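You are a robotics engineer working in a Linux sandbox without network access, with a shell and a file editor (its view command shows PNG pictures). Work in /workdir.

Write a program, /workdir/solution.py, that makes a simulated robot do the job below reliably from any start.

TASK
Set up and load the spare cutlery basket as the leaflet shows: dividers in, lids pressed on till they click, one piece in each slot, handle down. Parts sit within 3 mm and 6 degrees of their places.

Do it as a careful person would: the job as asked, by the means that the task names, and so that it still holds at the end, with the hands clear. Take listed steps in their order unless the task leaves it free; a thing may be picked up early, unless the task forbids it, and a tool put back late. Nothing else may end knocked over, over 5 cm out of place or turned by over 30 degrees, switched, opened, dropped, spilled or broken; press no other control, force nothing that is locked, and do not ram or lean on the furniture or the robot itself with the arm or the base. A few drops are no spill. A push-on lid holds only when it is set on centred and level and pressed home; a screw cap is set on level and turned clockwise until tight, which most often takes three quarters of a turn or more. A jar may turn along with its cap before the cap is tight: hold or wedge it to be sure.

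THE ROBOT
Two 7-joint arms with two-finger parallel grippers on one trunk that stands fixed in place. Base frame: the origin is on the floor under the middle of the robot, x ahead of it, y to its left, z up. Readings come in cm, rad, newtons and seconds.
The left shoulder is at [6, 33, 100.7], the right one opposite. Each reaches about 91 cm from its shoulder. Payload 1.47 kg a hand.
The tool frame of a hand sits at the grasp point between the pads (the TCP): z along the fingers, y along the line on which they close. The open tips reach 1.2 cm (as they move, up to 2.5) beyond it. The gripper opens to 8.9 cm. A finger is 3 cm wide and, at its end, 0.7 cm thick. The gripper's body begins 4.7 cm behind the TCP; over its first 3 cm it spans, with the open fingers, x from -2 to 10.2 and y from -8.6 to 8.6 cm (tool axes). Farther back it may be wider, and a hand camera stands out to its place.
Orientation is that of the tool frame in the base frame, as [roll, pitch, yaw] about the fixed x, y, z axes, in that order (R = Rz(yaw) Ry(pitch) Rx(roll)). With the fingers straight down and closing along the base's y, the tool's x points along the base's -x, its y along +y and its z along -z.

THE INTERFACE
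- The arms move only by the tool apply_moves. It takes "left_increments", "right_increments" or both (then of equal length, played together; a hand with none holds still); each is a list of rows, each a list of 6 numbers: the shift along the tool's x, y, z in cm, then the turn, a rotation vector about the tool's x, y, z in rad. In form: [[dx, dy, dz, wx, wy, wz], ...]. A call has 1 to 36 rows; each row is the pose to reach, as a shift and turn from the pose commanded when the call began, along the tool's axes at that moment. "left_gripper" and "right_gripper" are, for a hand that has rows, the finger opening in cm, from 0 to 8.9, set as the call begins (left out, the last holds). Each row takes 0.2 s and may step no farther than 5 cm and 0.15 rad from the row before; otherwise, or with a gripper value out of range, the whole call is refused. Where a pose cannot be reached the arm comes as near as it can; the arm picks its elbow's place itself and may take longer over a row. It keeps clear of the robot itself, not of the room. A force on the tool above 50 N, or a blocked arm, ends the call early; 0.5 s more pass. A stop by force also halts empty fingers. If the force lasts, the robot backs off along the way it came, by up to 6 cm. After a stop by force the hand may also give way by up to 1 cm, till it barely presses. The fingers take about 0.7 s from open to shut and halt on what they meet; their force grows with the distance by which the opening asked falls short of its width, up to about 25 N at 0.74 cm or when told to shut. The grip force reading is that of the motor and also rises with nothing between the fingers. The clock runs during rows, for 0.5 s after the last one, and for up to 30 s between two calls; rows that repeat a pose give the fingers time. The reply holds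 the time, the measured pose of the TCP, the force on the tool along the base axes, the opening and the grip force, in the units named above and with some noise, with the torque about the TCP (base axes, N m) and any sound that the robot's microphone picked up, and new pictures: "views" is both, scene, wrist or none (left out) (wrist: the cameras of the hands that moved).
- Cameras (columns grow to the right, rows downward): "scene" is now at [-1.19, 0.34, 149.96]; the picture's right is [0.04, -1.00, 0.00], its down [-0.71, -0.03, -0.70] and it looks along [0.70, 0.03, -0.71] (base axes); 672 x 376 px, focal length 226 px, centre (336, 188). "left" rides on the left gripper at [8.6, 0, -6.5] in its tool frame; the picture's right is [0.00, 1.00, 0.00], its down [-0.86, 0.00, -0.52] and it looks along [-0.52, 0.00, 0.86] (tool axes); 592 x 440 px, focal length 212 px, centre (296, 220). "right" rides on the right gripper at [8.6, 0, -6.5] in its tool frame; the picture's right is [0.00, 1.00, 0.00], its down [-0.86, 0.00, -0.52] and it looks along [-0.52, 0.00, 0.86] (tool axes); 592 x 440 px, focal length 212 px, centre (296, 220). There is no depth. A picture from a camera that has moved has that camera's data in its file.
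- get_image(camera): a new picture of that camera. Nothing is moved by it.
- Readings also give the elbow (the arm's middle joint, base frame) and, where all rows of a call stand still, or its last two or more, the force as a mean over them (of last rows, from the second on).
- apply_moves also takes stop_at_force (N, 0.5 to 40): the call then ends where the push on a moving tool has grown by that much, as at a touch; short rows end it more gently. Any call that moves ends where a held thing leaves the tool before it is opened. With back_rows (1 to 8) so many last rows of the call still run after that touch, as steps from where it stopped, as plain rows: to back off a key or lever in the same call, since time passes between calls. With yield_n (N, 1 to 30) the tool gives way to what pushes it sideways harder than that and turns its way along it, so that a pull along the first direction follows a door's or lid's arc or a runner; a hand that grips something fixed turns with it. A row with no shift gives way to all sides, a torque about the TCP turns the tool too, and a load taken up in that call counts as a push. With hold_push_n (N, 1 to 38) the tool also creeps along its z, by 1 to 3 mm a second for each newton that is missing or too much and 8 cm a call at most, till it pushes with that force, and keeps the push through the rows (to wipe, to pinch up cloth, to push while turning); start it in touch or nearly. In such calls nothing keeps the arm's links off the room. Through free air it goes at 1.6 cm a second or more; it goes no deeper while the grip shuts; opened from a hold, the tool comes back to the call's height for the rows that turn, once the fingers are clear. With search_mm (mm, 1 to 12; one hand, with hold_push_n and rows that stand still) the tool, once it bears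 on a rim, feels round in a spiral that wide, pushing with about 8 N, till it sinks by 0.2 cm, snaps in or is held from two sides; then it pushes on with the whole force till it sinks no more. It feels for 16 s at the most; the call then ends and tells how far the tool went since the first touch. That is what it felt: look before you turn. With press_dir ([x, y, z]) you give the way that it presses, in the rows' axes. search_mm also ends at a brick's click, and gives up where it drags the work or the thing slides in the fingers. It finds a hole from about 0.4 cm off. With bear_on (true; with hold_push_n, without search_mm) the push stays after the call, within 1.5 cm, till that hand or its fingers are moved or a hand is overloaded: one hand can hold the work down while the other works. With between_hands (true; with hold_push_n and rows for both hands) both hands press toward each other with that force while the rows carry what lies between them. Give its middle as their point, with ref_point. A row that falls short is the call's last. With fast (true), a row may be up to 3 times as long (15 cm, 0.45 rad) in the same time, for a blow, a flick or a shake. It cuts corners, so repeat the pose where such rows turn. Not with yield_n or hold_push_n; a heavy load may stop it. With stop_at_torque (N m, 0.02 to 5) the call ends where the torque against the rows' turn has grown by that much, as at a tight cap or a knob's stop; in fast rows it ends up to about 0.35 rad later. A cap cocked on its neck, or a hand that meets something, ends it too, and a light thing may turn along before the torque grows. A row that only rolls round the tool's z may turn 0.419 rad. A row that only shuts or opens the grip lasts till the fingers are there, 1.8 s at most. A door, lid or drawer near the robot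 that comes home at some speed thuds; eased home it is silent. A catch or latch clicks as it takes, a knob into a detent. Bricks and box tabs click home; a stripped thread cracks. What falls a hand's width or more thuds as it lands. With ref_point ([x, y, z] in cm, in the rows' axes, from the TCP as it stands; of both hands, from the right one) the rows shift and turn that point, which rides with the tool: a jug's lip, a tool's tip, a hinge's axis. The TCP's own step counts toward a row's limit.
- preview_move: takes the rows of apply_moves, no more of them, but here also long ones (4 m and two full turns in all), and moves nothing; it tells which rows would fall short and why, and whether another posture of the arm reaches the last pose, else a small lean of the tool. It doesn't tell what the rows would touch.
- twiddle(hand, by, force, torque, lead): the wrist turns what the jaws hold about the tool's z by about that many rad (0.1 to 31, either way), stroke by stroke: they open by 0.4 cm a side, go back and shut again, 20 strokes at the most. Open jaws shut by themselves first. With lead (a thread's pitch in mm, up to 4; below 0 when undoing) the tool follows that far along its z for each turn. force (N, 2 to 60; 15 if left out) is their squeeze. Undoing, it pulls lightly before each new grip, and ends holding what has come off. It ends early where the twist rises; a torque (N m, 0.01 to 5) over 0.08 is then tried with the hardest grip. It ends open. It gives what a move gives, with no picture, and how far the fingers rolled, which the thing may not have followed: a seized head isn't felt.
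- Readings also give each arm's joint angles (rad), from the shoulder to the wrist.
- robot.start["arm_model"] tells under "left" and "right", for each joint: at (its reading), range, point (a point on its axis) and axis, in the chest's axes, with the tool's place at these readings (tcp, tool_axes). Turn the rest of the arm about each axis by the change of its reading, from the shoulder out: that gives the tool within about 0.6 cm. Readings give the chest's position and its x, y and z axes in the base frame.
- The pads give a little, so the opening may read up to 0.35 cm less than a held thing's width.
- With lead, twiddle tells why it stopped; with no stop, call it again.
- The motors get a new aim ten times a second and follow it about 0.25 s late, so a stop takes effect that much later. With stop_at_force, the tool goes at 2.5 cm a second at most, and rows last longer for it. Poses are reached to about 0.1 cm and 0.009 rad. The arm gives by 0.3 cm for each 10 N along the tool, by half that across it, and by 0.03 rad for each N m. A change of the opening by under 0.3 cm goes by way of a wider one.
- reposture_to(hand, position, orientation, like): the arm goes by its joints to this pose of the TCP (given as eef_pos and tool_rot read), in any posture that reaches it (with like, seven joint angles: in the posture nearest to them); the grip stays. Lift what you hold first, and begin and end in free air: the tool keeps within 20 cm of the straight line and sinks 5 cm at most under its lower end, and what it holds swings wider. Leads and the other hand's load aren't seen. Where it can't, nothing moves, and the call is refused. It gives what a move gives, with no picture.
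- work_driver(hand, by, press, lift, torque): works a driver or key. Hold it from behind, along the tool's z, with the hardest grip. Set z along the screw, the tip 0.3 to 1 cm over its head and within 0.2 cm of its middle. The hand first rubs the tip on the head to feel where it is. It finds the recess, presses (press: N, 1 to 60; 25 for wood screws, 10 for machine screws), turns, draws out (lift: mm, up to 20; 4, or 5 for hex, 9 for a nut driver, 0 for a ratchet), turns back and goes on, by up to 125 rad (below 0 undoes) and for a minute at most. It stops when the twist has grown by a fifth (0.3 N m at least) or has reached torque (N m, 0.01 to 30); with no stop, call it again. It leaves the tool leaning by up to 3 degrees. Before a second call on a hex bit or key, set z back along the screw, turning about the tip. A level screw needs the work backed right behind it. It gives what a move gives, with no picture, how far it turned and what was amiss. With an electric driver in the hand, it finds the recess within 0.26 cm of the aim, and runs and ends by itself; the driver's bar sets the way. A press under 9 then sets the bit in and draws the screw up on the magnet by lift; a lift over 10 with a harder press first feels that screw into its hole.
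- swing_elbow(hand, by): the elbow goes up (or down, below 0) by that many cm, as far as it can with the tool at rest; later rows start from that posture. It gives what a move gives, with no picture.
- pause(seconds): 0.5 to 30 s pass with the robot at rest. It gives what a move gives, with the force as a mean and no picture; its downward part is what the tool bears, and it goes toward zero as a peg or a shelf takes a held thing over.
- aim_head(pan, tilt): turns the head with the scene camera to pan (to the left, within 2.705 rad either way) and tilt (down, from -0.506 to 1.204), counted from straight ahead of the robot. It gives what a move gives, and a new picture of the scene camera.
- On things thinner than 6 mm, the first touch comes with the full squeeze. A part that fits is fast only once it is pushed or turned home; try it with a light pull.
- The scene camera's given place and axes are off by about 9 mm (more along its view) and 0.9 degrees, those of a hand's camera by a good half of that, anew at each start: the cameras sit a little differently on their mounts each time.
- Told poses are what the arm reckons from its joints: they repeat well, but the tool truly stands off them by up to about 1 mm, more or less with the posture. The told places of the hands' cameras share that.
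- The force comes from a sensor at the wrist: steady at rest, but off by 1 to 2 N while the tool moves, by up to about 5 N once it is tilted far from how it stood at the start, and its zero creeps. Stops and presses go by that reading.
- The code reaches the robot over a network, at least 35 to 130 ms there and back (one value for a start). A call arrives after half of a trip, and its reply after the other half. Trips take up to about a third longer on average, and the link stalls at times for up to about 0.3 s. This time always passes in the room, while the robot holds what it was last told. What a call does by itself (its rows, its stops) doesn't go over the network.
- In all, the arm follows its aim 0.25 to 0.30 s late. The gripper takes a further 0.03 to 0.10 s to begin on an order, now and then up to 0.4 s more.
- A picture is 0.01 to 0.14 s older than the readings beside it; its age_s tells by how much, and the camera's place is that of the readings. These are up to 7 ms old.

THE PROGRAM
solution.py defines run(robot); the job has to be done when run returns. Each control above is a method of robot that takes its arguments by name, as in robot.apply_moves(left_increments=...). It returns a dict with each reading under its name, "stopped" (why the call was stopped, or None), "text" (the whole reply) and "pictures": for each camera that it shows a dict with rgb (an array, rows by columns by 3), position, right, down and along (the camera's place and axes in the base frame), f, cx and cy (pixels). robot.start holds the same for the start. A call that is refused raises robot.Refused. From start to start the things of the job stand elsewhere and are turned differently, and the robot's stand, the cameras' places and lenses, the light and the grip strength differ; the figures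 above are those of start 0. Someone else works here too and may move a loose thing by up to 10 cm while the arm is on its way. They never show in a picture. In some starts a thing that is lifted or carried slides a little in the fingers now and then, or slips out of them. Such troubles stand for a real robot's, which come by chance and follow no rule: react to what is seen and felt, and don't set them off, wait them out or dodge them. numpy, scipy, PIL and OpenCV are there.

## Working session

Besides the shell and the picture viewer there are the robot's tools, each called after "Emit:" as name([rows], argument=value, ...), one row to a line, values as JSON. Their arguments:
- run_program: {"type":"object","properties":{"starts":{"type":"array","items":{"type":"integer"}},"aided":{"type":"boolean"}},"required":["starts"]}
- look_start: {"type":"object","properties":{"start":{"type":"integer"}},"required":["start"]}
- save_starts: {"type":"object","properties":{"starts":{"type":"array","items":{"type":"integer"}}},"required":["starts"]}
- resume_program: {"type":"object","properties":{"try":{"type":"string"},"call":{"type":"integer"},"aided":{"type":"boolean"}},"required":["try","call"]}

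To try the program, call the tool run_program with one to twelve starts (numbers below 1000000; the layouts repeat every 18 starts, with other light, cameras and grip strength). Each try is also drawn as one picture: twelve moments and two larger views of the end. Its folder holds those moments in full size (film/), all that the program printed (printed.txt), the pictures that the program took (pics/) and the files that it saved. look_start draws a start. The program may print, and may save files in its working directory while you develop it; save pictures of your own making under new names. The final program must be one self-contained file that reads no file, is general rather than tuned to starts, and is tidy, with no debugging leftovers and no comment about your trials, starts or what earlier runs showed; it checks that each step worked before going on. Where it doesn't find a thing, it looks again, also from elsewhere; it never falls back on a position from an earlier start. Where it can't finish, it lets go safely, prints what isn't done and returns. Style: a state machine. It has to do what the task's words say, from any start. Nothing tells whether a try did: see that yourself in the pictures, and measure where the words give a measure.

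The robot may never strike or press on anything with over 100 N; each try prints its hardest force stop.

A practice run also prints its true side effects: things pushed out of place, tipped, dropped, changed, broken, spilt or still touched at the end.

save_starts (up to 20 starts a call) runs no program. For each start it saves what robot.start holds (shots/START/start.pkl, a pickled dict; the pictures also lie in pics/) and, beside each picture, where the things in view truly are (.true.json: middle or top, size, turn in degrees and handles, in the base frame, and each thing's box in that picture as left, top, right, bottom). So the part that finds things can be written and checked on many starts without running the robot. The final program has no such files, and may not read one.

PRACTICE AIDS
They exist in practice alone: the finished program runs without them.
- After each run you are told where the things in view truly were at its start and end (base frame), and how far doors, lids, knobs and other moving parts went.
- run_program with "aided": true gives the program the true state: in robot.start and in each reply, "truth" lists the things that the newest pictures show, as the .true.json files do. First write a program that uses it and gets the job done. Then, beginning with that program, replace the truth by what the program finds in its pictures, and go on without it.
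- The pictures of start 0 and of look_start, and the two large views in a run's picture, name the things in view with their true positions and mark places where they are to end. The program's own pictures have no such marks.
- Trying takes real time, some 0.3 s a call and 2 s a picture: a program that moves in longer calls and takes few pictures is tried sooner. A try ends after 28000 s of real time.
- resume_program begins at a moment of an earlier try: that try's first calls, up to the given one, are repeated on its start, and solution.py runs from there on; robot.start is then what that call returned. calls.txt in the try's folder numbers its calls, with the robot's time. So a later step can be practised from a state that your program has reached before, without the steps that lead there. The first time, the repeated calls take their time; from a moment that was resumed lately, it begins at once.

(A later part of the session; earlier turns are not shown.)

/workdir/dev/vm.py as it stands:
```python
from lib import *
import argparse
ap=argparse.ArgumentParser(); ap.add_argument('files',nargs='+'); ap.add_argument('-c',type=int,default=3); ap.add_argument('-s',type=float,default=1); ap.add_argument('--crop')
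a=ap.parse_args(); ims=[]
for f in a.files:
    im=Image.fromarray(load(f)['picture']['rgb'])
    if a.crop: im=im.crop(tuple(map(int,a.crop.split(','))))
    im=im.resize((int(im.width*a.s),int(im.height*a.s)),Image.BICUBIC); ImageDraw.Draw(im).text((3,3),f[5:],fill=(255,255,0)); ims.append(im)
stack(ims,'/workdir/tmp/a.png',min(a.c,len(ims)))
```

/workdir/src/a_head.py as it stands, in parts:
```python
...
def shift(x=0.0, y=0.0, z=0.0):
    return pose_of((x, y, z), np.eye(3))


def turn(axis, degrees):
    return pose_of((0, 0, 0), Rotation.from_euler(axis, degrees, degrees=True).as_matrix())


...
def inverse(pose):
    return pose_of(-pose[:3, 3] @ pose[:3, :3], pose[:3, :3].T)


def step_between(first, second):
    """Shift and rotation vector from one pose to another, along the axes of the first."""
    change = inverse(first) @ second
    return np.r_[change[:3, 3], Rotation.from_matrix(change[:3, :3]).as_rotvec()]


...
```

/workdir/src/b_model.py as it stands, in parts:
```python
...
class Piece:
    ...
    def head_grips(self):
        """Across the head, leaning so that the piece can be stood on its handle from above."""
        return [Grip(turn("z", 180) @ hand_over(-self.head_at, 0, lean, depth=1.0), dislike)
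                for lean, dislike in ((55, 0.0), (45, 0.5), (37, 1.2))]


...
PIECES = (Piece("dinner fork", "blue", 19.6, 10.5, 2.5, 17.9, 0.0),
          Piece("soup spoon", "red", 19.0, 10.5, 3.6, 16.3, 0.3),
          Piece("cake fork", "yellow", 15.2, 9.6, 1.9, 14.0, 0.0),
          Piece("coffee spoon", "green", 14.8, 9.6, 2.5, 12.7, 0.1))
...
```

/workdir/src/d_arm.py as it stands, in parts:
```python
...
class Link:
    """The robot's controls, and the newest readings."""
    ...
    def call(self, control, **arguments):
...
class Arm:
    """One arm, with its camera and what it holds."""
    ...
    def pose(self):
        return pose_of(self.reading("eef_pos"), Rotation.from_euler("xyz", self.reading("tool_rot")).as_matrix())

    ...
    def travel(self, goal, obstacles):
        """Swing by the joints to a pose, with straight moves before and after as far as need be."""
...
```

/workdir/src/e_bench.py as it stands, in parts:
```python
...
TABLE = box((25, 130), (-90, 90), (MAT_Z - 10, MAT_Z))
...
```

```bash
cd /workdir; ls runs/ | tail -8; ls runs/012_start0 | head -30; grep -n "== hand_over dinner fork 1" -A75 runs/012_start0/printed.txt | cut -c1-230
```

```text
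011_start0
011_start1
011_start6
011_start8
012_start0
012_start1
012_start12
012_start6
calls.txt
film
film.png
pics
printed.txt
solution.py
state_0000_find_basket.pkl
state_0004_calibrate.pkl
state_0020_search.pkl
state_0027_choose.pkl
state_0027_pick.pkl
state_0034_insert_divider.pkl
state_0044_choose.pkl
state_0044_pick.pkl
state_0050_insert_divider.pkl
state_0060_choose.pkl
state_0060_pick.pkl
state_0066_insert_divider.pkl
state_0076_choose.pkl
state_0076_pick.pkl
state_0084_set_lid.pkl
state_0091_press_lid.pkl
state_0097_choose.pkl
state_0097_pick.pkl
state_0105_set_lid.pkl
state_0113_press_lid.pkl
state_0119_choose.pkl
state_0119_pick.pkl
state_0127_set_lid.pkl
state_0134_press_lid.pkl
328:== hand_over dinner fork 1 (call 168, cpu 36, real 415)
329-  169 t310 l app 5 [64.94, 36.03, 93.97] F [0.3, 0.0, -0.4] w 1.41 q [-0.1, 0.2, 0.0, 2.1, 0.1, 0.4, -0.1]
330-  170 t312 l rep  [59.94, -11.21, 93.65] F [0.3, 0.1, -0.3] w 1.41 q [0.4, 0.6, 0.2, 1.4, 0.4, 0.9, -1.2]
331-  171 t314 l app 6 [63.05, -11.06, 83.67] F [0.2, 0.3, -0.4] w 1.41 q [0.4, 0.9, 0.2, 1.3, 0.4, 0.8, -1.3]
332-  172 t315 r app 1 [34.95, -44.27, 105.32] F [-0.2, -0.5, 0.0] w 3.68 q [-0.3, -0.7, -0.1, 2.4, 0.2, 1.3, -1.2]
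333-  173 t317 r rep  [63.04, -30.31, 86.99] F [-0.2, -0.7, -0.3] w 3.68 q [-0.3, 0.5, 0.2, 1.7, 0.6, 1.1, -2.1]
334-  look v0174_hand_over_r.pkl
335-     T dinner fork [63.2, -18.2, 82.0] -180.0 90 [81.5, 82.4]
336-     HELD dinner fork truth - model [ 0.13 -0.01  0.15] truth -180.0 90 model [ -0.03  -0.3  -90.03]
337-  look v0175_hand_over_l.pkl
338-     T dinner fork [63.2, -18.2, 82.0] -180.0 90 [81.5, 82.4]
339-     HELD dinner fork truth - model [ 0.13 -0.01  0.15] truth -180.0 90 model [ -0.03  -0.3  -90.03]
340-     fit dinner fork share 0.84 moved [-0.16  0.14  0.12] [ 0.06 -2.52 -0.02] at [ 63.21 -18.05  82.26] [  0.04  -2.83 -90.04]
341-  176 t318 r app 2 [63.17, -28.63, 86.41] F [0.0, -0.6, -0.2] w 3.68 q [-0.3, 0.5, 0.2, 1.7, 0.6, 1.1, -2.0]
342-  177 t321 r app 9 [63.15, -26.7, 83.44] F [-0.3, -0.6, -0.3] w 3.68 q [-0.2, 0.6, 0.2, 1.7, 0.6, 1.0, -2.0]
343-  178 t322 r app 1 [63.16, -26.7, 83.46] F [0.4, -0.6, 0.3] w 2.48 q [-0.2, 0.6, 0.2, 1.7, 0.6, 1.0, -2.0]
344-  179 t323 l app 1 [63.04, -11.05, 83.68] F [0.3, 0.1, 0.0] w 2.8 q [0.4, 0.9, 0.2, 1.3, 0.4, 0.8, -1.3]
345-  180 t324 l app 4 [63.04, -10.58, 90.63] F [0.2, 0.2, 0.0] w 2.8 q [0.4, 0.8, 0.2, 1.3, 0.3, 0.9, -1.2]
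346-== insert_piece dinner fork 1 (call 180, cpu 38, real 440)
347-  181 t327 l rep  [34.91, 44.28, 105.31] F [0.3, 0.1, -0.3] w 2.8 q [-0.4, -0.7, -0.1, 2.4, 0.2, 1.3, -1.2]
348-  182 t329 r app 3 [63.14, -26.81, 88.52] F [-0.1, -0.8, -0.4] w 2.48 q [-0.3, 0.5, 0.2, 1.7, 0.6, 1.1, -2.0]
349-  183 t331 r rep  [68.0, 1.68, 109.4] F [-0.2, -0.5, -0.2] w 2.48 q [0.7, 0.3, -0.1, 1.6, -0.9, 0.6, -1.9]
350-  184 t333 r app 4 [67.97, 1.6, 104.34] F [0.1, -0.9, -0.5] w 2.48 q [0.7, 0.4, -0.1, 1.7, -1.0, 0.5, -1.8]
351-  look v0185_insert_piece_r.pkl
352-     T dinner fork [69.0, 1.6, 95.8] -89.0 3 [86.0, 105.6]
353-     HELD dinner fork truth - model [ 0.28 -0.01  0.17] truth -89.0 3 model [ 10.87 -89.71 -10.59]
354-     fit dinner fork share 0.89 moved [ 0.17 -0.03 -0.05] [-0.38 -0.17 -0.09] at [68.8  1.6 95.8] [ 50.84 -89.82 -50.94]
355-  186 t335 r app 7 [81.79, 1.73, 104.32] F [-0.5, -0.9, -0.3] w 2.48 q [0.5, 0.8, 0.0, 1.0, -0.7, 0.6, -2.2]
356-  look v0187_insert_piece_r.pkl
357-     T dinner fork [82.9, 1.7, 95.7] -89.0 3 [85.9, 105.5]
358-     HELD dinner fork truth - model [ 0.24 -0.01 -0.09] truth -89.0 3 model [-168.53  -89.82  168.88]
359-     fit dinner fork share 0.93 moved [ 0.01  0.01 -0.02] [ 0.11 -0.06  0.15] at [82.69  1.7  95.79] [-142.43  -89.7   142.89]
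360-     fit assembly share 0.80 moved [-0.11  0.   -0.01] [ 0.   -0.   -0.14] at [79.24 -7.31 74.79] [ 0.   -0.    0.26]
361-     fit lid share 0.00 moved [0. 0. 0.] [0. 0. 0.] at [79.21  1.72 82.69] [0.   0.   0.26]
362-  188 t336 r app 3 [81.56, 1.75, 102.45] F [0.1, -1.0, -0.4] w 2.48 q [0.5, 0.8, -0.0, 1.0, -0.8, 0.5, -2.2]
363-  189 t339 r app 15 [81.57, 1.76, 101.89] F [0.1, -0.9, 1.0] w 2.48 q [0.5, 0.8, -0.0, 1.0, -0.7, 0.5, -2.2] stopped in row 9 (right hand): the force on the tool changed by as much as was asked; the commanded pose now lies on 
364-  190 t340 r app 4 [81.56, 1.74, 104.26] F [-0.2, -0.8, -0.2] w 2.48 q [0.5, 0.8, 0.0, 1.0, -0.7, 0.6, -2.2]
365-  look v0191_insert_piece_r.pkl
366-     T dinner fork [82.6, 1.7, 95.7] -89.0 3 [85.8, 105.5]
367-     HELD dinner fork truth - model [ 0.22 -0.01 -0.02] truth -89.0 3 model [-33.51 -89.66  33.97]
368-     fit dinner fork share 0.89 moved [ 0.01  0.01 -0.01] [ 0.09  0.01 -0.05] at [82.39  1.73 95.74] [-25.63 -89.68  26.18]
369-     fit assembly share 0.65 moved [ 0.09  0.05 -0.11] [0.13 0.05 0.04] at [79.32 -7.25 74.69] [0.13 0.05 0.3 ]
370-     fit lid share 0.00 moved [0. 0. 0.] [0. 0. 0.] at [79.29  1.77 82.59] [0.  0.  0.3]
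371-  192 t341 r app 3 [81.85, 1.75, 102.22] F [-0.1, -1.1, -0.4] w 2.48 q [0.5, 0.9, -0.0, 1.0, -0.7, 0.5, -2.2]
372-  193 t343 r app 14 [81.79, 1.88, 101.9] F [0.1, -1.1, 0.8] w 2.48 q [0.5, 0.9, -0.0, 1.0, -0.8, 0.5, -2.1] stopped in row 7 (right hand): the force on the tool changed by as much as was asked; the commanded pose now lies on t
373-  194 t345 r app 4 [81.83, 1.66, 104.15] F [-0.2, -0.7, -0.5] w 2.48 q [0.5, 0.9, 0.0, 1.0, -0.7, 0.6, -2.2]
374-  look v0195_insert_piece_r.pkl
375-     T dinner fork [82.8, 1.7, 95.5] -89.0 3 [85.7, 105.3]
376-     HELD dinner fork truth - model [ 0.17  0.02 -0.12] truth -89.0 3 model [ 13.83 -89.53 -13.64]
377-     fit dinner fork share 0.93 moved [ 0.    0.   -0.01] [0.06 0.11 0.06] at [82.63  1.68 95.62] [  5.69 -89.43  -5.44]
378-     fit assembly share 0.60 moved [ 0.14  0.06 -0.12] [ 0.14  0.05 -0.71] at [79.47 -7.18 74.68] [ 0.14  0.05 -0.41]
379-     fit lid share 0.00 moved [0. 0. 0.] [0. 0. 0.] at [79.55  1.83 82.58] [ 0.    0.   -0.41]
380-  196 t346 r app 3 [81.85, 1.89, 102.22] F [0.4, -0.9, -0.3] w 2.48 q [0.5, 0.9, -0.0, 1.0, -0.7, 0.6, -2.2]
381-  197 t348 r app 14 [81.84, 1.83, 101.86] F [0.2, -0.8, 0.7] w 2.48 q [0.5, 0.9, -0.0, 1.0, -0.8, 0.6, -2.1] stopped in row 7 (right hand): the force on the tool changed by as much as was asked; the commanded pose now lies on 
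382-  198 t350 r app 4 [81.83, 1.84, 104.07] F [-0.1, -0.9, -0.2] w 2.48 q [0.5, 0.9, -0.0, 1.0, -0.7, 0.6, -2.2]
383-  look v0199_insert_piece_r.pkl
384-     T dinner fork [83.0, 1.8, 95.5] -90.0 2 [85.7, 105.3]
385-     HELD dinner fork truth - model [ 0.24 -0.03 -0.06] truth -90.0 2 model [-177.92  -89.65  177.15]
386-     fit dinner fork share 0.93 moved [ 0. -0. -0.] [0.06 0.22 0.02] at [82.74  1.83 95.56] [-167.2   -89.87  166.49]
387-     fit assembly share 0.65 moved [-0.18 -0.05 -0.09] [0.08 0.04 0.74] at [79.29 -7.24 74.71] [0.08 0.04 0.33]
388-     fit lid share 0.00 moved [0. 0. 0.] [0. 0. 0.] at [79.26  1.78 82.61] [0.   0.   0.33]
389-  200 t351 r app 3 [81.84, 1.75, 102.31] F [-0.1, -0.8, -0.1] w 2.48 q [0.5, 0.9, -0.0, 1.0, -0.7, 0.6, -2.2]
390-  201 t353 r app 15 [81.85, 1.75, 101.86] F [0.2, -0.9, 0.5] w 2.48 q [0.5, 0.9, -0.0, 1.0, -0.8, 0.5, -2.1] stopped in row 8 (right hand): the force on the tool changed by as much as was asked; the commanded pose now lies on 
391-  202 t355 r app 4 [81.86, 1.82, 104.1] F [-0.1, -1.0, -0.5] w 2.48 q [0.5, 0.9, 0.0, 1.0, -0.7, 0.6, -2.2]
392-  look v0203_insert_piece_r.pkl
393-     T dinner fork [82.9, 1.8, 95.5] -90.0 3 [85.7, 105.3]
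394-     HELD dinner fork truth - model [ 0.15 -0.02 -0.09] truth -90.0 3 model [-116.15  -89.97  116.26]
395-     fit dinner fork share 0.87 moved [-0.03 -0.01 -0.01] [ 0.12  0.23 -0.01] at [82.73  1.81 95.57] [ -4.57 -89.78   4.8 ]
396-     fit assembly share 0.81 moved [-0.02  0.01  0.01] [-0.01 -0.01 -0.5 ] at [79.28 -7.24 74.81] [-0.01 -0.01 -0.17]
397-     fit lid share 0.00 moved [0. 0. 0.] [0. 0. 0.] at [79.32  1.79 82.71] [ 0.    0.   -0.17]
398-  204 t356 r app 3 [81.38, 1.74, 102.42] F [0.0, -0.9, -0.6] w 2.48 q [0.5, 0.8, -0.0, 1.0, -0.8, 0.6, -2.1]
399-  205 t359 r app 15 [81.39, 1.76, 101.9] F [0.3, -0.7, 0.9] w 2.48 q [0.5, 0.8, -0.0, 1.0, -0.8, 0.5, -2.1] stopped in row 9 (right hand): the force on the tool changed by as much as was asked; the commanded pose now lies on t
400-  206 t360 r app 4 [81.4, 1.84, 104.15] F [0.0, -1.0, 0.0] w 2.48 q [0.5, 0.8, -0.0, 1.0, -0.8, 0.6, -2.2]
401-dinner fork 1: the handle does not go into its slot
402-== recover dinner fork 1 (call 206, cpu 41, real 490)
403-== finish dinner fork 1 (call 206, cpu 41, real 490)
```

```bash
cd /workdir; grep -n "== hand_over dinner fork 1" -A170 runs/012_start1/printed.txt | cut -c1-200 | grep -v " T " | head -150
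```

```text
330:== hand_over dinner fork 1 (call 172, cpu 38, real 430)
331-  173 t318 l app 5 [55.16, 41.25, 94.03] F [-0.4, 0.8, -1.1] w 1.4 q [-0.3, -0.1, 0.1, 2.4, 0.3, 0.3, -0.4]
332-  174 t320 l rep  [49.88, -6.24, 93.69] F [1.4, 0.0, -1.3] w 1.4 q [0.5, 0.3, 0.1, 1.9, 0.5, 0.7, -1.3]
333-  175 t322 l app 6 [53.01, -5.92, 83.76] F [1.0, 0.0, -0.8] w 1.4 q [0.4, 0.5, 0.2, 1.9, 0.6, 0.6, -1.5]
334-  176 t323 r app 1 [34.93, -44.22, 105.3] F [0.1, -0.3, 0.4] w 3.72 q [-0.3, -0.7, -0.1, 2.4, 0.2, 1.3, -1.2]
335-  177 t326 r rep  [52.98, -26.62, 85.55] F [0.2, -0.4, 0.4] w 3.72 q [-0.4, 0.4, 0.1, 2.1, 1.0, 1.2, -2.4]
336-  look v0178_hand_over_r.pkl
337-     HELD dinner fork truth - model [-0.08  0.06  0.17] truth -180.0 90 model [  0.03   0.1  -89.59]
338-  look v0179_hand_over_l.pkl
340-     HELD dinner fork truth - model [-0.08  0.06  0.17] truth -180.0 90 model [  0.03   0.1  -89.59]
341-     fit dinner fork share 0.98 moved [-0.23 -0.03  0.07] [ 0.01 -2.84 -0.01] at [ 53.05 -12.86  82.22] [  0.04  -2.74 -89.61]
342-  180 t327 r app 3 [53.04, -24.55, 85.42] F [0.2, -0.5, 0.5] w 3.72 q [-0.3, 0.4, 0.2, 2.1, 0.9, 1.1, -2.4]
343-  181 t330 r app 9 [53.15, -21.74, 83.11] F [0.4, -0.5, 0.5] w 3.72 q [-0.3, 0.4, 0.2, 2.1, 1.0, 1.1, -2.4]
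344-  182 t331 r app 1 [53.1, -21.76, 83.2] F [-0.3, -1.0, 0.3] w 2.44 q [-0.3, 0.4, 0.2, 2.1, 1.0, 1.1, -2.4]
345-  183 t332 l app 1 [53.03, -5.92, 83.83] F [1.2, 0.1, -1.1] w 2.81 q [0.4, 0.5, 0.2, 1.9, 0.6, 0.6, -1.5]
346-  184 t333 l app 4 [53.04, -5.53, 90.71] F [1.4, 0.4, -1.1] w 2.81 q [0.4, 0.4, 0.2, 1.9, 0.5, 0.7, -1.4]
347-== insert_piece dinner fork 1 (call 184, cpu 41, real 456)
348-  185 t336 l rep  [34.91, 44.29, 105.33] F [0.4, 0.3, -0.6] w 2.81 q [-0.4, -0.7, -0.1, 2.4, 0.2, 1.3, -1.2]
349-  186 t338 r app 4 [53.2, -21.78, 93.16] F [0.3, -0.7, 0.0] w 2.44 q [-0.3, 0.2, 0.2, 2.1, 0.9, 1.2, -2.2]
350-  187 t341 r rep  [58.32, 6.92, 109.69] F [-0.3, -0.2, -0.2] w 2.44 q [0.8, 0.3, -0.0, 1.5, -0.5, 0.9, -2.2]
351-  188 t342 r app 4 [58.34, 6.82, 104.51] F [0.5, -0.4, -0.1] w 2.44 q [0.8, 0.3, -0.0, 1.6, -0.6, 0.8, -2.1]
352-  look v0189_insert_piece_r.pkl
354-     HELD dinner fork truth - model [ 0.3  -0.07  0.11] truth -91.0 3 model [-71.07 -89.67  71.05]
355-     fit dinner fork share 0.96 moved [-0.34  0.   -0.03] [-0.01 -0.08 -0.13] at [58.94  6.79 95.25] [-81.61 -89.82  81.59]
356-  190 t344 r app 7 [72.03, 6.87, 104.93] F [0.1, -0.3, -0.4] w 2.44 q [0.6, 0.8, 0.0, 0.9, -0.4, 1.0, -2.4]
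357-  look v0191_insert_piece_r.pkl
359-     HELD dinner fork truth - model [ 0.17 -0.14  0.33] truth -91.0 3 model [-81.61 -89.82  81.53]
360-     fit dinner fork share 0.95 moved [-0.07 -0.01 -0.03] [ 0.03 -0.24  0.27] at [72.69  6.79 95.61] [-115.87  -89.5   115.82]
361-     fit assembly share 0.79 moved [ 0.08  0.02 -0.01] [-0.02 -0.01 -0.4 ] at [69.46 -2.15 74.79] [-0.02 -0.01 -0.49]
362-     fit lid share 0.76 moved [ 0.04 -0.02  0.01] [0.  0.  0.1] at [69.58  6.86 82.69] [ 0.    0.   -0.39]
363-  192 t346 r app 3 [72.24, 6.8, 103.3] F [0.2, -0.4, 0.0] w 2.44 q [0.6, 0.8, 0.0, 1.0, -0.4, 1.0, -2.3]
364-  193 t350 r app 16 [72.2, 6.82, 102.16] F [0.4, -0.4, 0.8] w 2.44 q [0.6, 0.7, 0.0, 1.0, -0.4, 0.9, -2.3] stopped in row 14 (right hand): the force on the tool changed by as much as was asked; th
365-  194 t351 r app 4 [72.15, 6.94, 105.03] F [0.2, -0.3, -0.2] w 2.44 q [0.6, 0.8, 0.0, 0.9, -0.4, 1.0, -2.4]
366-  look v0195_insert_piece_r.pkl
368-     HELD dinner fork truth - model [ 0.17 -0.04  0.4 ] truth -91.0 3 model [  6.05 -89.7   -6.69]
369-     fit dinner fork share 0.96 moved [-0.02  0.02 -0.04] [0.01 0.12 0.01] at [72.75  6.95 95.69] [  3.54 -89.58  -4.17]
370-     fit assembly share 0.82 moved [-0.01 -0.02 -0.02] [-0.01 -0.06  0.23] at [69.46 -2.17 74.78] [-0.01 -0.06 -0.26]
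371-     fit lid share 0.85 moved [ 0.09 -0.02  0.01] [ 0.    0.   -0.03] at [69.58  6.84 82.69] [ 0.    0.   -0.29]
372-  196 t353 r app 3 [72.37, 6.76, 103.17] F [0.1, -0.3, -0.3] w 2.44 q [0.6, 0.8, 0.0, 1.0, -0.4, 0.9, -2.3]
373-  197 t356 r app 14 [72.24, 6.79, 102.18] F [0.5, -0.3, 1.0] w 2.44 q [0.6, 0.7, 0.0, 1.0, -0.4, 0.9, -2.3] stopped in row 12 (right hand): the force on the tool changed by as much as was asked; t
374-  198 t357 r app 4 [72.33, 6.81, 104.97] F [0.1, -0.3, -0.1] w 2.44 q [0.6, 0.8, 0.0, 0.9, -0.4, 1.0, -2.4]
375-  look v0199_insert_piece_r.pkl
377-     HELD dinner fork truth - model [ 0.03 -0.14  0.47] truth -91.0 3 model [ 32.86 -89.78 -33.42]
378-     fit dinner fork share 0.98 moved [-0.03 -0.01 -0.03] [0.   0.38 0.07] at [72.94  6.82 95.6 ] [  5.1  -89.44  -5.66]
379-     fit assembly share 0.82 moved [ 0.01  0.   -0.03] [-0.01 -0.06 -0.17] at [69.47 -2.17 74.77] [-0.01 -0.06 -0.43]
380-     fit lid share 0.87 moved [ 0.03 -0.01  0.  ] [0.   0.   0.03] at [69.56  6.85 82.68] [ 0.   0.  -0.4]
381-  200 t358 r app 3 [72.01, 6.81, 103.26] F [0.2, -0.5, 0.0] w 2.44 q [0.6, 0.7, 0.0, 1.0, -0.4, 0.9, -2.3]
382-  201 t362 r app 15 [71.95, 6.83, 102.18] F [0.0, -0.4, 1.0] w 2.44 q [0.6, 0.7, 0.0, 1.1, -0.5, 0.9, -2.3] stopped in row 13 (right hand): the force on the tool changed by as much as was asked; t
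383-  202 t363 r app 4 [71.99, 6.82, 105.03] F [-0.2, -0.4, -0.5] w 2.44 q [0.6, 0.7, 0.0, 1.0, -0.4, 1.0, -2.3]
384-  look v0203_insert_piece_r.pkl
386-     HELD dinner fork truth - model [ 0.08 -0.12  0.43] truth -91.0 3 model [179.72 -89.87 179.74]
387-     fit dinner fork share 0.98 moved [ 0.02  0.01 -0.04] [ 0.02 -0.01 -0.06] at [72.76  6.84 95.69] [ 156.4   -89.85 -156.92]
388-     fit assembly share 0.84 moved [ 0.    0.02 -0.01] [-0.01 -0.01  0.03] at [69.47 -2.16 74.79] [-0.01 -0.01 -0.4 ]
389-     fit lid share 0.85 moved [ 0.05 -0.01  0.01] [-0.    0.    0.06] at [69.58  6.87 82.7 ] [-0.    0.   -0.33]
390-  204 t365 r app 3 [72.35, 6.88, 103.14] F [0.1, -0.4, -0.3] w 2.44 q [0.6, 0.8, 0.0, 1.0, -0.4, 0.9, -2.3]
391-  205 t368 r app 14 [72.36, 6.82, 101.66] F [-0.2, -0.3, -0.3] w 2.44 q [0.6, 0.7, 0.0, 1.0, -0.5, 0.9, -2.3]
392-  206 t372 r app 16 [72.26, 6.71, 94.54] F [-0.9, -0.5, -0.4] w 2.44 q [0.6, 0.8, -0.0, 1.2, -0.5, 0.7, -2.2]
393-  207 t373 r app 1 [72.33, 6.74, 94.62] F [-0.1, -0.5, 0.2] w 3.52 q [0.6, 0.8, -0.0, 1.2, -0.5, 0.7, -2.2]
394-  208 t374 r app 5 [68.83, 6.9, 101.46] F [0.2, -0.5, 0.0] w 3.52 q [0.6, 0.6, 0.0, 1.3, -0.5, 0.8, -2.2]
395-  look v0209_insert_piece_r.pkl
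397-     fit assembly share 0.80 moved [-0.01 -0.   -0.04] [-0.01  0.03  0.11] at [69.45 -2.16 74.76] [-0.01  0.03 -0.29]
398-== choose dinner fork 2 (call 209, cpu 44, real 512)
399-     plan left [58.47 36.76 76.19  0.    0.03 -0.24] (0, 0, False)
400-== pick dinner fork 2 (call 209, cpu 44, real 512)
401-  210 t378 r rep  [34.87, -44.28, 105.29] F [-0.1, -0.4, 0.3] w 3.52 q [-0.4, -0.7, -0.1, 2.4, 0.2, 1.3, -1.2]
402-  211 t381 l rep  [61.12, 36.72, 87.19] F [0.1, 0.5, -0.7] w 2.81 q [-0.1, 0.2, 0.1, 2.3, 0.1, 0.1, -0.2]
403-  look v0212_pick_l.pkl
406-     fit dinner fork share 0.95 moved [-0.08 -0.04 -0.07] [ 0.05 -0.41  0.24] at [59.19 36.83 76.16] [  0.05  -0.41 179.74]
407-     fit dinner fork share 0.70 moved [ 0.29 -0.06 -0.43] [ 0.33 -0.25 -2.87] at [59.22 32.44 75.79] [  0.34  -0.24 178.89]
408-  213 t382 l app 4 [61.1, 36.89, 80.99] F [-0.1, 1.1, -0.6] w 2.81 q [-0.2, 0.3, 0.1, 2.3, 0.2, -0.0, -0.2]
409-  214 t385 l app 9 [61.16, 36.79, 78.1] F [-0.2, 0.9, -0.7] w 2.81 q [-0.2, 0.4, 0.1, 2.3, 0.2, -0.1, -0.2]
410-  215 t386 l app 1 [61.16, 36.81, 78.12] F [0.5, 1.0, -0.5] w 1.4 q [-0.2, 0.4, 0.1, 2.3, 0.2, -0.1, -0.2]
411-  216 t387 l app 5 [61.13, 36.78, 84.14] F [0.1, 0.8, -1.1] w 1.4 q [-0.2, 0.3, 0.1, 2.3, 0.2, 0.1, -0.2]
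412-== hand_over dinner fork 2 (call 216, cpu 45, real 525)
413-  217 t393 l app 9 [51.12, 36.73, 100.1] F [-0.3, 0.7, -0.6] w 1.4 q [-0.1, -0.4, -0.0, 2.5, 0.1, 0.5, -0.2]
414-  218 t396 l rep  [48.03, -6.02, 93.78] F [1.4, -0.5, -1.4] w 1.4 q [0.5, 0.2, 0.2, 2.0, 0.6, 0.7, -1.3]
415-  219 t398 l app 6 [52.85, -6.22, 83.72] F [1.2, 0.0, -1.3] w 1.4 q [0.4, 0.5, 0.2, 1.9, 0.6, 0.6, -1.5]
416-  220 t401 r rep  [52.93, -26.67, 85.52] F [0.1, -0.5, 0.3] w 3.52 q [-0.4, 0.4, 0.1, 2.1, 1.0, 1.2, -2.4]
417-  look v0221_hand_over_r.pkl
418-     HELD dinner fork truth - model [-0.03 -0.05  0.11] truth 179.0 90 model [  0.08  -0.02 -90.26]
419-  look v0222_hand_over_l.pkl
421-     HELD dinner fork truth - model [-0.03 -0.05  0.11] truth 179.0 90 model [  0.08  -0.02 -90.26]
422-     fit dinner fork share 0.97 moved [-0.13 -0.02 -0.01] [-0.   -2.43 -0.1 ] at [ 52.8  -13.24  82.05] [  0.08  -2.45 -90.36]
423-  223 t403 r app 2 [52.81, -24.91, 85.17] F [0.0, -0.7, 0.0] w 3.52 q [-0.3, 0.4, 0.1, 2.1, 1.0, 1.2, -2.4]
424-  224 t406 r app 9 [52.69, -22.14, 82.96] F [0.3, -0.6, 0.3] w 3.52 q [-0.3, 0.4, 0.2, 2.1, 1.0, 1.1, -2.4]
425-  225 t407 r app 1 [52.7, -22.15, 82.97] F [0.1, -0.7, 0.0] w 2.48 q [-0.3, 0.4, 0.2, 2.2, 1.0, 1.1, -2.4]
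426-  226 t408 l app 1 [52.87, -6.2, 83.73] F [1.2, 0.1, -0.8] w 2.81 q [0.4, 0.5, 0.2, 1.9, 0.6, 0.6, -1.5]
427-  227 t409 l app 4 [52.86, -5.72, 90.59] F [0.8, -0.3, -1.1] w 2.81 q [0.4, 0.4, 0.2, 1.9, 0.5, 0.7, -1.4]
428-== insert_piece dinner fork 2 (call 227, cpu 48, real 552)
429-  228 t411 l rep  [34.89, 44.22, 105.31] F [0.7, 0.0, -0.3] w 2.81 q [-0.4, -0.7, -0.1, 2.4, 0.2, 1.3, -1.2]
430-  229 t414 r app 4 [52.65, -22.23, 93.01] F [0.3, -0.6, -0.1] w 2.48 q [-0.3, 0.2, 0.2, 2.1, 1.0, 1.2, -2.2]
431-  230 t416 r rep  [58.47, 6.99, 109.54] F [0.4, -0.3, -0.4] w 2.48 q [0.8, 0.3, -0.0, 1.5, -0.5, 1.0, -2.2]
432-  231 t418 r app 4 [58.44, 6.89, 104.73] F [0.3, -0.5, -0.4] w 2.48 q [0.8, 0.3, -0.0, 1.6, -0.6, 0.8, -2.1]
433-  look v0232_insert_piece_r.pkl
435-     HELD dinner fork truth - model [ 0.17 -0.07  0.09] truth -91.0 3 model [-148.61  -89.86  148.24]
436-     fit dinner fork share 0.95 moved [-0.36 -0.03 -0.03] [ 0.04  0.22 -0.03] at [59.04  6.85 95.46] [-27.01 -89.89  26.68]
437-  233 t420 r app 6 [68.82, 6.9, 104.92] F [0.4, -0.6, -0.3] w 2.48 q [0.7, 0.6, -0.0, 1.2, -0.5, 0.9, -2.3]
438-  look v0234_insert_piece_r.pkl
441-     HELD dinner fork truth - model [ 0.18 -0.06  0.35] truth -91.0 3 model [-27.01 -89.89  26.68]
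442-     fit dinner fork share 0.82 moved [-0.05 -0.02 -0.03] [ 0.01 -0.12 -0.02] at [69.46  6.84 95.59] [-138.23  -89.97  137.91]
443-     fit assembly share 0.78 moved [ 0.03 -0.   -0.04] [-0.    0.07 -0.08] at [69.48 -2.16 74.76] [-0.    0.07 -0.36]
444-     fit lid share 0.90 moved [ 0.01 -0.01  0.02] [ 0.   -0.    0.08] at [69.56  6.86 82.68] [ 0.   -0.   -0.28]
445-  235 t421 r app 3 [68.92, 6.9, 103.22] F [0.4, -0.5, -0.2] w 2.48 q [0.7, 0.6, -0.0, 1.2, -0.5, 0.9, -2.3]
446-  236 t424 r app 15 [68.98, 6.93, 102.16] F [0.4, -0.4, 0.8] w 2.48 q [0.7, 0.6, -0.0, 1.2, -0.5, 0.8, -2.2] stopped in row 13 (right hand): the force on the tool changed by as much as was asked; 
447-  237 t426 r app 4 [68.88, 6.99, 104.99] F [0.2, -0.4, -0.2] w 2.48 q [0.7, 0.6, 0.0, 1.2, -0.5, 0.9, -2.3]
448-  look v0238_insert_piece_r.pkl
451-     HELD dinner fork truth - model [ 0.08 -0.03  0.44] truth -91.0 3 model [-138.23  -89.97  137.96]
452-     fit dinner fork share 0.80 moved [-0.05  0.08 -0.02] [-0.02  0.13  0.4 ] at [69.53  6.95 95.61] [-76.68 -89.56  76.39]
453-     fit assembly share 0.77 moved [ 0.   -0.02 -0.05] [ 0.01  0.07 -0.03] at [69.48 -2.18 74.75] [ 0.01  0.07 -0.39]
454-     fit lid share 1.00 moved [ 0.01 -0.01  0.01] [-0.   -0.    0.18] at [69.57  6.85 82.66] [-0.   -0.   -0.21]
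455-  239 t427 r app 3 [69.04, 6.71, 103.24] F [0.3, -0.6, -0.2] w 2.48 q [0.6, 0.6, 0.0, 1.2, -0.5, 0.9, -2.3]
456-  240 t430 r app 15 [69.06, 6.84, 102.18] F [0.5, -0.5, 0.8] w 2.48 q [0.6, 0.6, 0.0, 1.2, -0.5, 0.8, -2.3] stopped in row 13 (right hand): the force on the tool changed by as much as was asked; t
457-  241 t432 r app 4 [69.01, 6.85, 105.0] F [0.3, -0.4, -0.3] w 2.48 q [0.6, 0.6, 0.0, 1.2, -0.5, 0.9, -2.3]
458-  look v0242_insert_piece_r.pkl
461-     HELD dinner fork truth - model [ 0.02 -0.09  0.48] truth -91.0 3 model [ 106.38  -89.95 -106.67]
462-     fit dinner fork share 0.83 moved [ 0.01  0.06 -0.03] [-0.05  0.14  0.07] at [69.68  6.94 95.63] [ -7.8  -89.88   7.46]
463-     fit assembly share 0.82 moved [ 0.01  0.02 -0.04] [-0.    0.06 -0.03] at [69.5  -2.16 74.76] [-0.    0.06 -0.42]
464-     fit lid share 0.90 moved [ 0.01 -0.01  0.02] [ 0.   -0.    0.13] at [69.59  6.86 82.68] [ 0.   -0.   -0.29]
465-  243 t433 r app 3 [68.75, 6.77, 103.28] F [0.0, -0.4, -0.2] w 2.48 q [0.6, 0.6, 0.0, 1.2, -0.5, 0.9, -2.2]
466-  244 t437 r app 15 [68.79, 6.77, 102.19] F [0.4, -0.4, 0.6] w 2.48 q [0.6, 0.6, 0.0, 1.3, -0.5, 0.8, -2.2] stopped in row 14 (right hand): the force on the tool changed by as much as was asked; t
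467-  245 t438 r app 4 [68.75, 6.75, 104.99] F [0.2, -0.5, -0.6] w 2.48 q [0.6, 0.6, 0.0, 1.2, -0.5, 0.9, -2.3]
468-  look v0246_insert_piece_r.pkl
471-     HELD dinner fork truth - model [ 0.09 -0.14  0.48] truth -91.0 3 model [ -3.93 -89.76   3.65]
472-     fit dinner fork share 0.86 moved [ 0.01 -0.08 -0.04] [ 0.   -0.05 -0.26] at [69.46  6.79 95.63] [ 53.53 -89.69 -53.81]
473-     fit assembly share 0.78 moved [-0.    0.   -0.02] [-0.01  0.05  0.06] at [69.5  -2.16 74.78] [-0.01  0.05 -0.36]
474-     fit lid share 0.87 moved [ 0.01 -0.01  0.02] [ 0.   -0.    0.06] at [69.58  6.87 82.7 ] [ 0.  -0.  -0.3]
475-  247 t440 r app 3 [69.02, 6.82, 103.28] F [0.2, -0.7, -0.3] w 2.48 q [0.6, 0.6, 0.0, 1.2, -0.5, 0.9, -2.2]
476-  248 t443 r app 15 [69.14, 6.93, 101.64] F [0.2, -0.6, -0.4] w 2.48 q [0.6, 0.6, 0.0, 1.2, -0.5, 0.8, -2.2]
477-  249 t447 r app 16 [69.06, 6.81, 94.54] F [-0.3, -0.6, 0.0] w 2.48 q [0.6, 0.7, -0.0, 1.4, -0.6, 0.7, -2.1]
478-  250 t448 r app 1 [69.06, 6.82, 94.54] F [0.1, -0.4, 0.5] w 3.52 q [0.6, 0.7, -0.0, 1.4, -0.6, 0.7, -2.1]
479-  251 t450 r app 5 [65.54, 6.86, 101.5] F [0.1, -0.5, 0.3] w 3.52 q [0.7, 0.5, 0.0, 1.4, -0.5, 0.8, -2.2]
480-  look v0252_insert_piece_r.pkl
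483-     fit assembly share 0.78 moved [-0.1   0.01 -0.03] [-0.01 -0.02  0.15] at [69.4  -2.15 74.77] [-0.01 -0.02 -0.22]
484-== choose dinner fork 3 (call 252, cpu 51, real 609)
485-     plan left [58.45 32.32 76.2   0.    0.01 -0.19] (0, 0, False)
486-== pick dinner fork 3 (call 252, cpu 51, real 610)
487-  253 t453 r rep  [34.94, -44.29, 105.31] F [0.1, -0.6, 0.0] w 3.52 q [-0.4, -0.7, -0.1, 2.4, 0.2, 1.3, -1.2]
488-  254 t455 l rep  [61.12, 32.3, 87.1] F [-0.1, 0.7, -0.7] w 2.81 q [-0.0, 0.2, 0.0, 2.3, -0.0, 0.1, 0.0]
489-  look v0255_pick_l.pkl
491-     fit dinner fork share 1.00 moved [-0.08 -0.01 -0.12] [ 0.06 -0.52  0.47] at [59.21 32.41 76.12] [   0.06   -0.52 -179.99]
492-  256 t457 l app 4 [61.12, 32.37, 81.04] F [-0.1, 0.6, -0.5] w 2.81 q [0.0, 0.3, -0.0, 2.3, -0.1, -0.0, 0.1]
493-  257 t459 l app 9 [61.21, 32.42, 78.06] F [-0.3, 0.6, -0.7] w 2.81 q [0.0, 0.4, -0.0, 2.3, -0.1, -0.1, 0.1]
494-  258 t460 l app 1 [61.21, 32.45, 78.08] F [-0.7, 0.5, -0.6] w 1.4 q [0.0, 0.4, -0.0, 2.3, -0.1, -0.1, 0.1]
495-  259 t462 l app 5 [61.14, 32.38, 84.06] F [-0.1, 0.6, -1.0] w 1.4 q [0.0, 0.3, -0.0, 2.3, -0.1, 0.1, 0.1]
496-== hand_over dinner fork 3 (call 259, cpu 52, real 621)
497-  260 t466 l app 10 [51.15, 32.5, 106.07] F [0.0, 0.4, -1.4] w 1.4 q [-0.0, -0.4, 0.0, 2.4, 0.0, 0.7, 0.0]
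498-  261 t468 l rep  [47.91, -6.27, 101.71] F [1.0, 0.2, -1.5] w 1.4 q [0.5, 0.1, 0.2, 1.9, 0.5, 0.9, -1.2]
499-  262 t470 l app 9 [52.98, -5.93, 83.76] F [0.8, -0.2, -1.1] w 1.4 q [0.5, 0.5, 0.2, 1.9, 0.6, 0.6, -1.5]
500-  263 t473 r rep  [52.98, -26.61, 85.53] F [0.2, -0.4, 0.2] w 3.52 q [-0.3, 0.4, 0.1, 2.1, 1.0, 1.2, -2.4]
```

```bash
cd /workdir; export OMP_NUM_THREADS=1; python3 dev/vm.py runs/012_start1/v0178* runs/012_start1/v0179* runs/012_start1/v0189* runs/012_start1/v0191* runs/012_start0/v0174* runs/012_start0/v0187* -c 3
```

```text
(no output)
```

View /workdir/tmp/a.png

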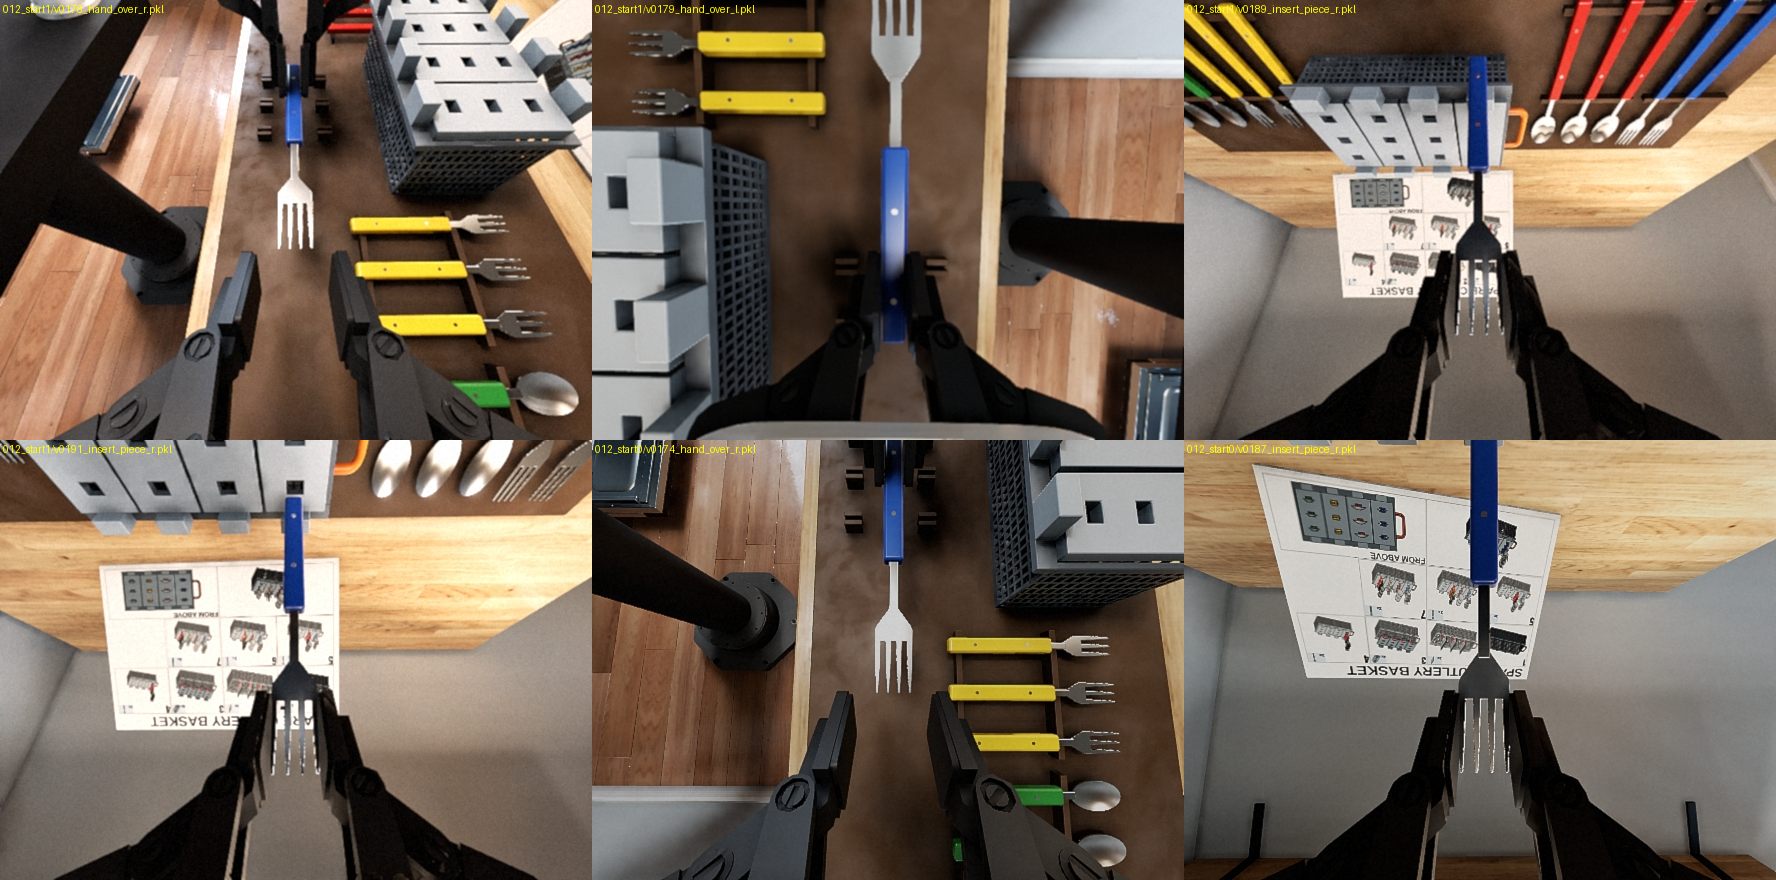

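```bash
cd /workdir; cat src/a_head.py src/b_model.py src/c_vision.py src/d_arm.py src/e_bench.py > solution.py; cat >> solution.py <<'EOF'

def run(robot):
    np.set_printoptions(suppress=True, linewidth=200, precision=3)
    link = Link(robot); arm = Arm(link, "right")
    kind = PIECES[0]; grip = kind.head_grips()[0].tool
    place = shift(62, 3, 92) @ turn("y", -90)
    arm.load = None
    arm.travel(place @ grip, [TABLE])
    tip = lambda p: (p @ inverse(grip))[:3, 3]
    cmd = place @ grip
    print('after reposture', tip(arm.pose) - tip(cmd), arm.pose[:3,3]-cmd[:3,3])
    def go(d, rows, label, **kw):
        nonlocal cmd
        goal = shift(*d) @ cmd
        st = step_between(cmd, goal)
        r = link.call('apply_moves', right_increments=[(st * (i + 1) / rows).tolist() for i in range(rows)] + [st.tolist()], **kw)
        cmd = goal
        print(label, d, 'tip err', tip(arm.pose) - tip(cmd), 'tcp err', arm.pose[:3, 3] - cmd[:3, 3], 'F', r['right_wrist_force'])
    for i in range(3): go((0, 0, 0), 1, 'still')
    for i in range(5): go((0, 0, -0.5), 4, 'down')
    for i in range(2): go((0, 0, 0), 1, 'still')
    for i in range(3): go((0, 0, 0.5), 4, 'up')
    for i in range(4): go((0.08, 0, 0), 1, 'x')
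    for i in range(4): go((-0.08, 0, 0), 1, '-x')
    for i in range(4): go((0, 0.08, 0), 1, 'y')
    for i in range(4): go((0, -0.08, 0), 1, '-y')
    for i in range(5):
        go((0, 0, -1.5), 12, 'down guarded', stop_at_force=5)
        go((0, 0, 1.5), 2, 'up')
    for i in range(4):
        r = link.call('pause', seconds=2); print('pause', tip(arm.pose) - tip(cmd))
EOF
```

```text
(no output)
```

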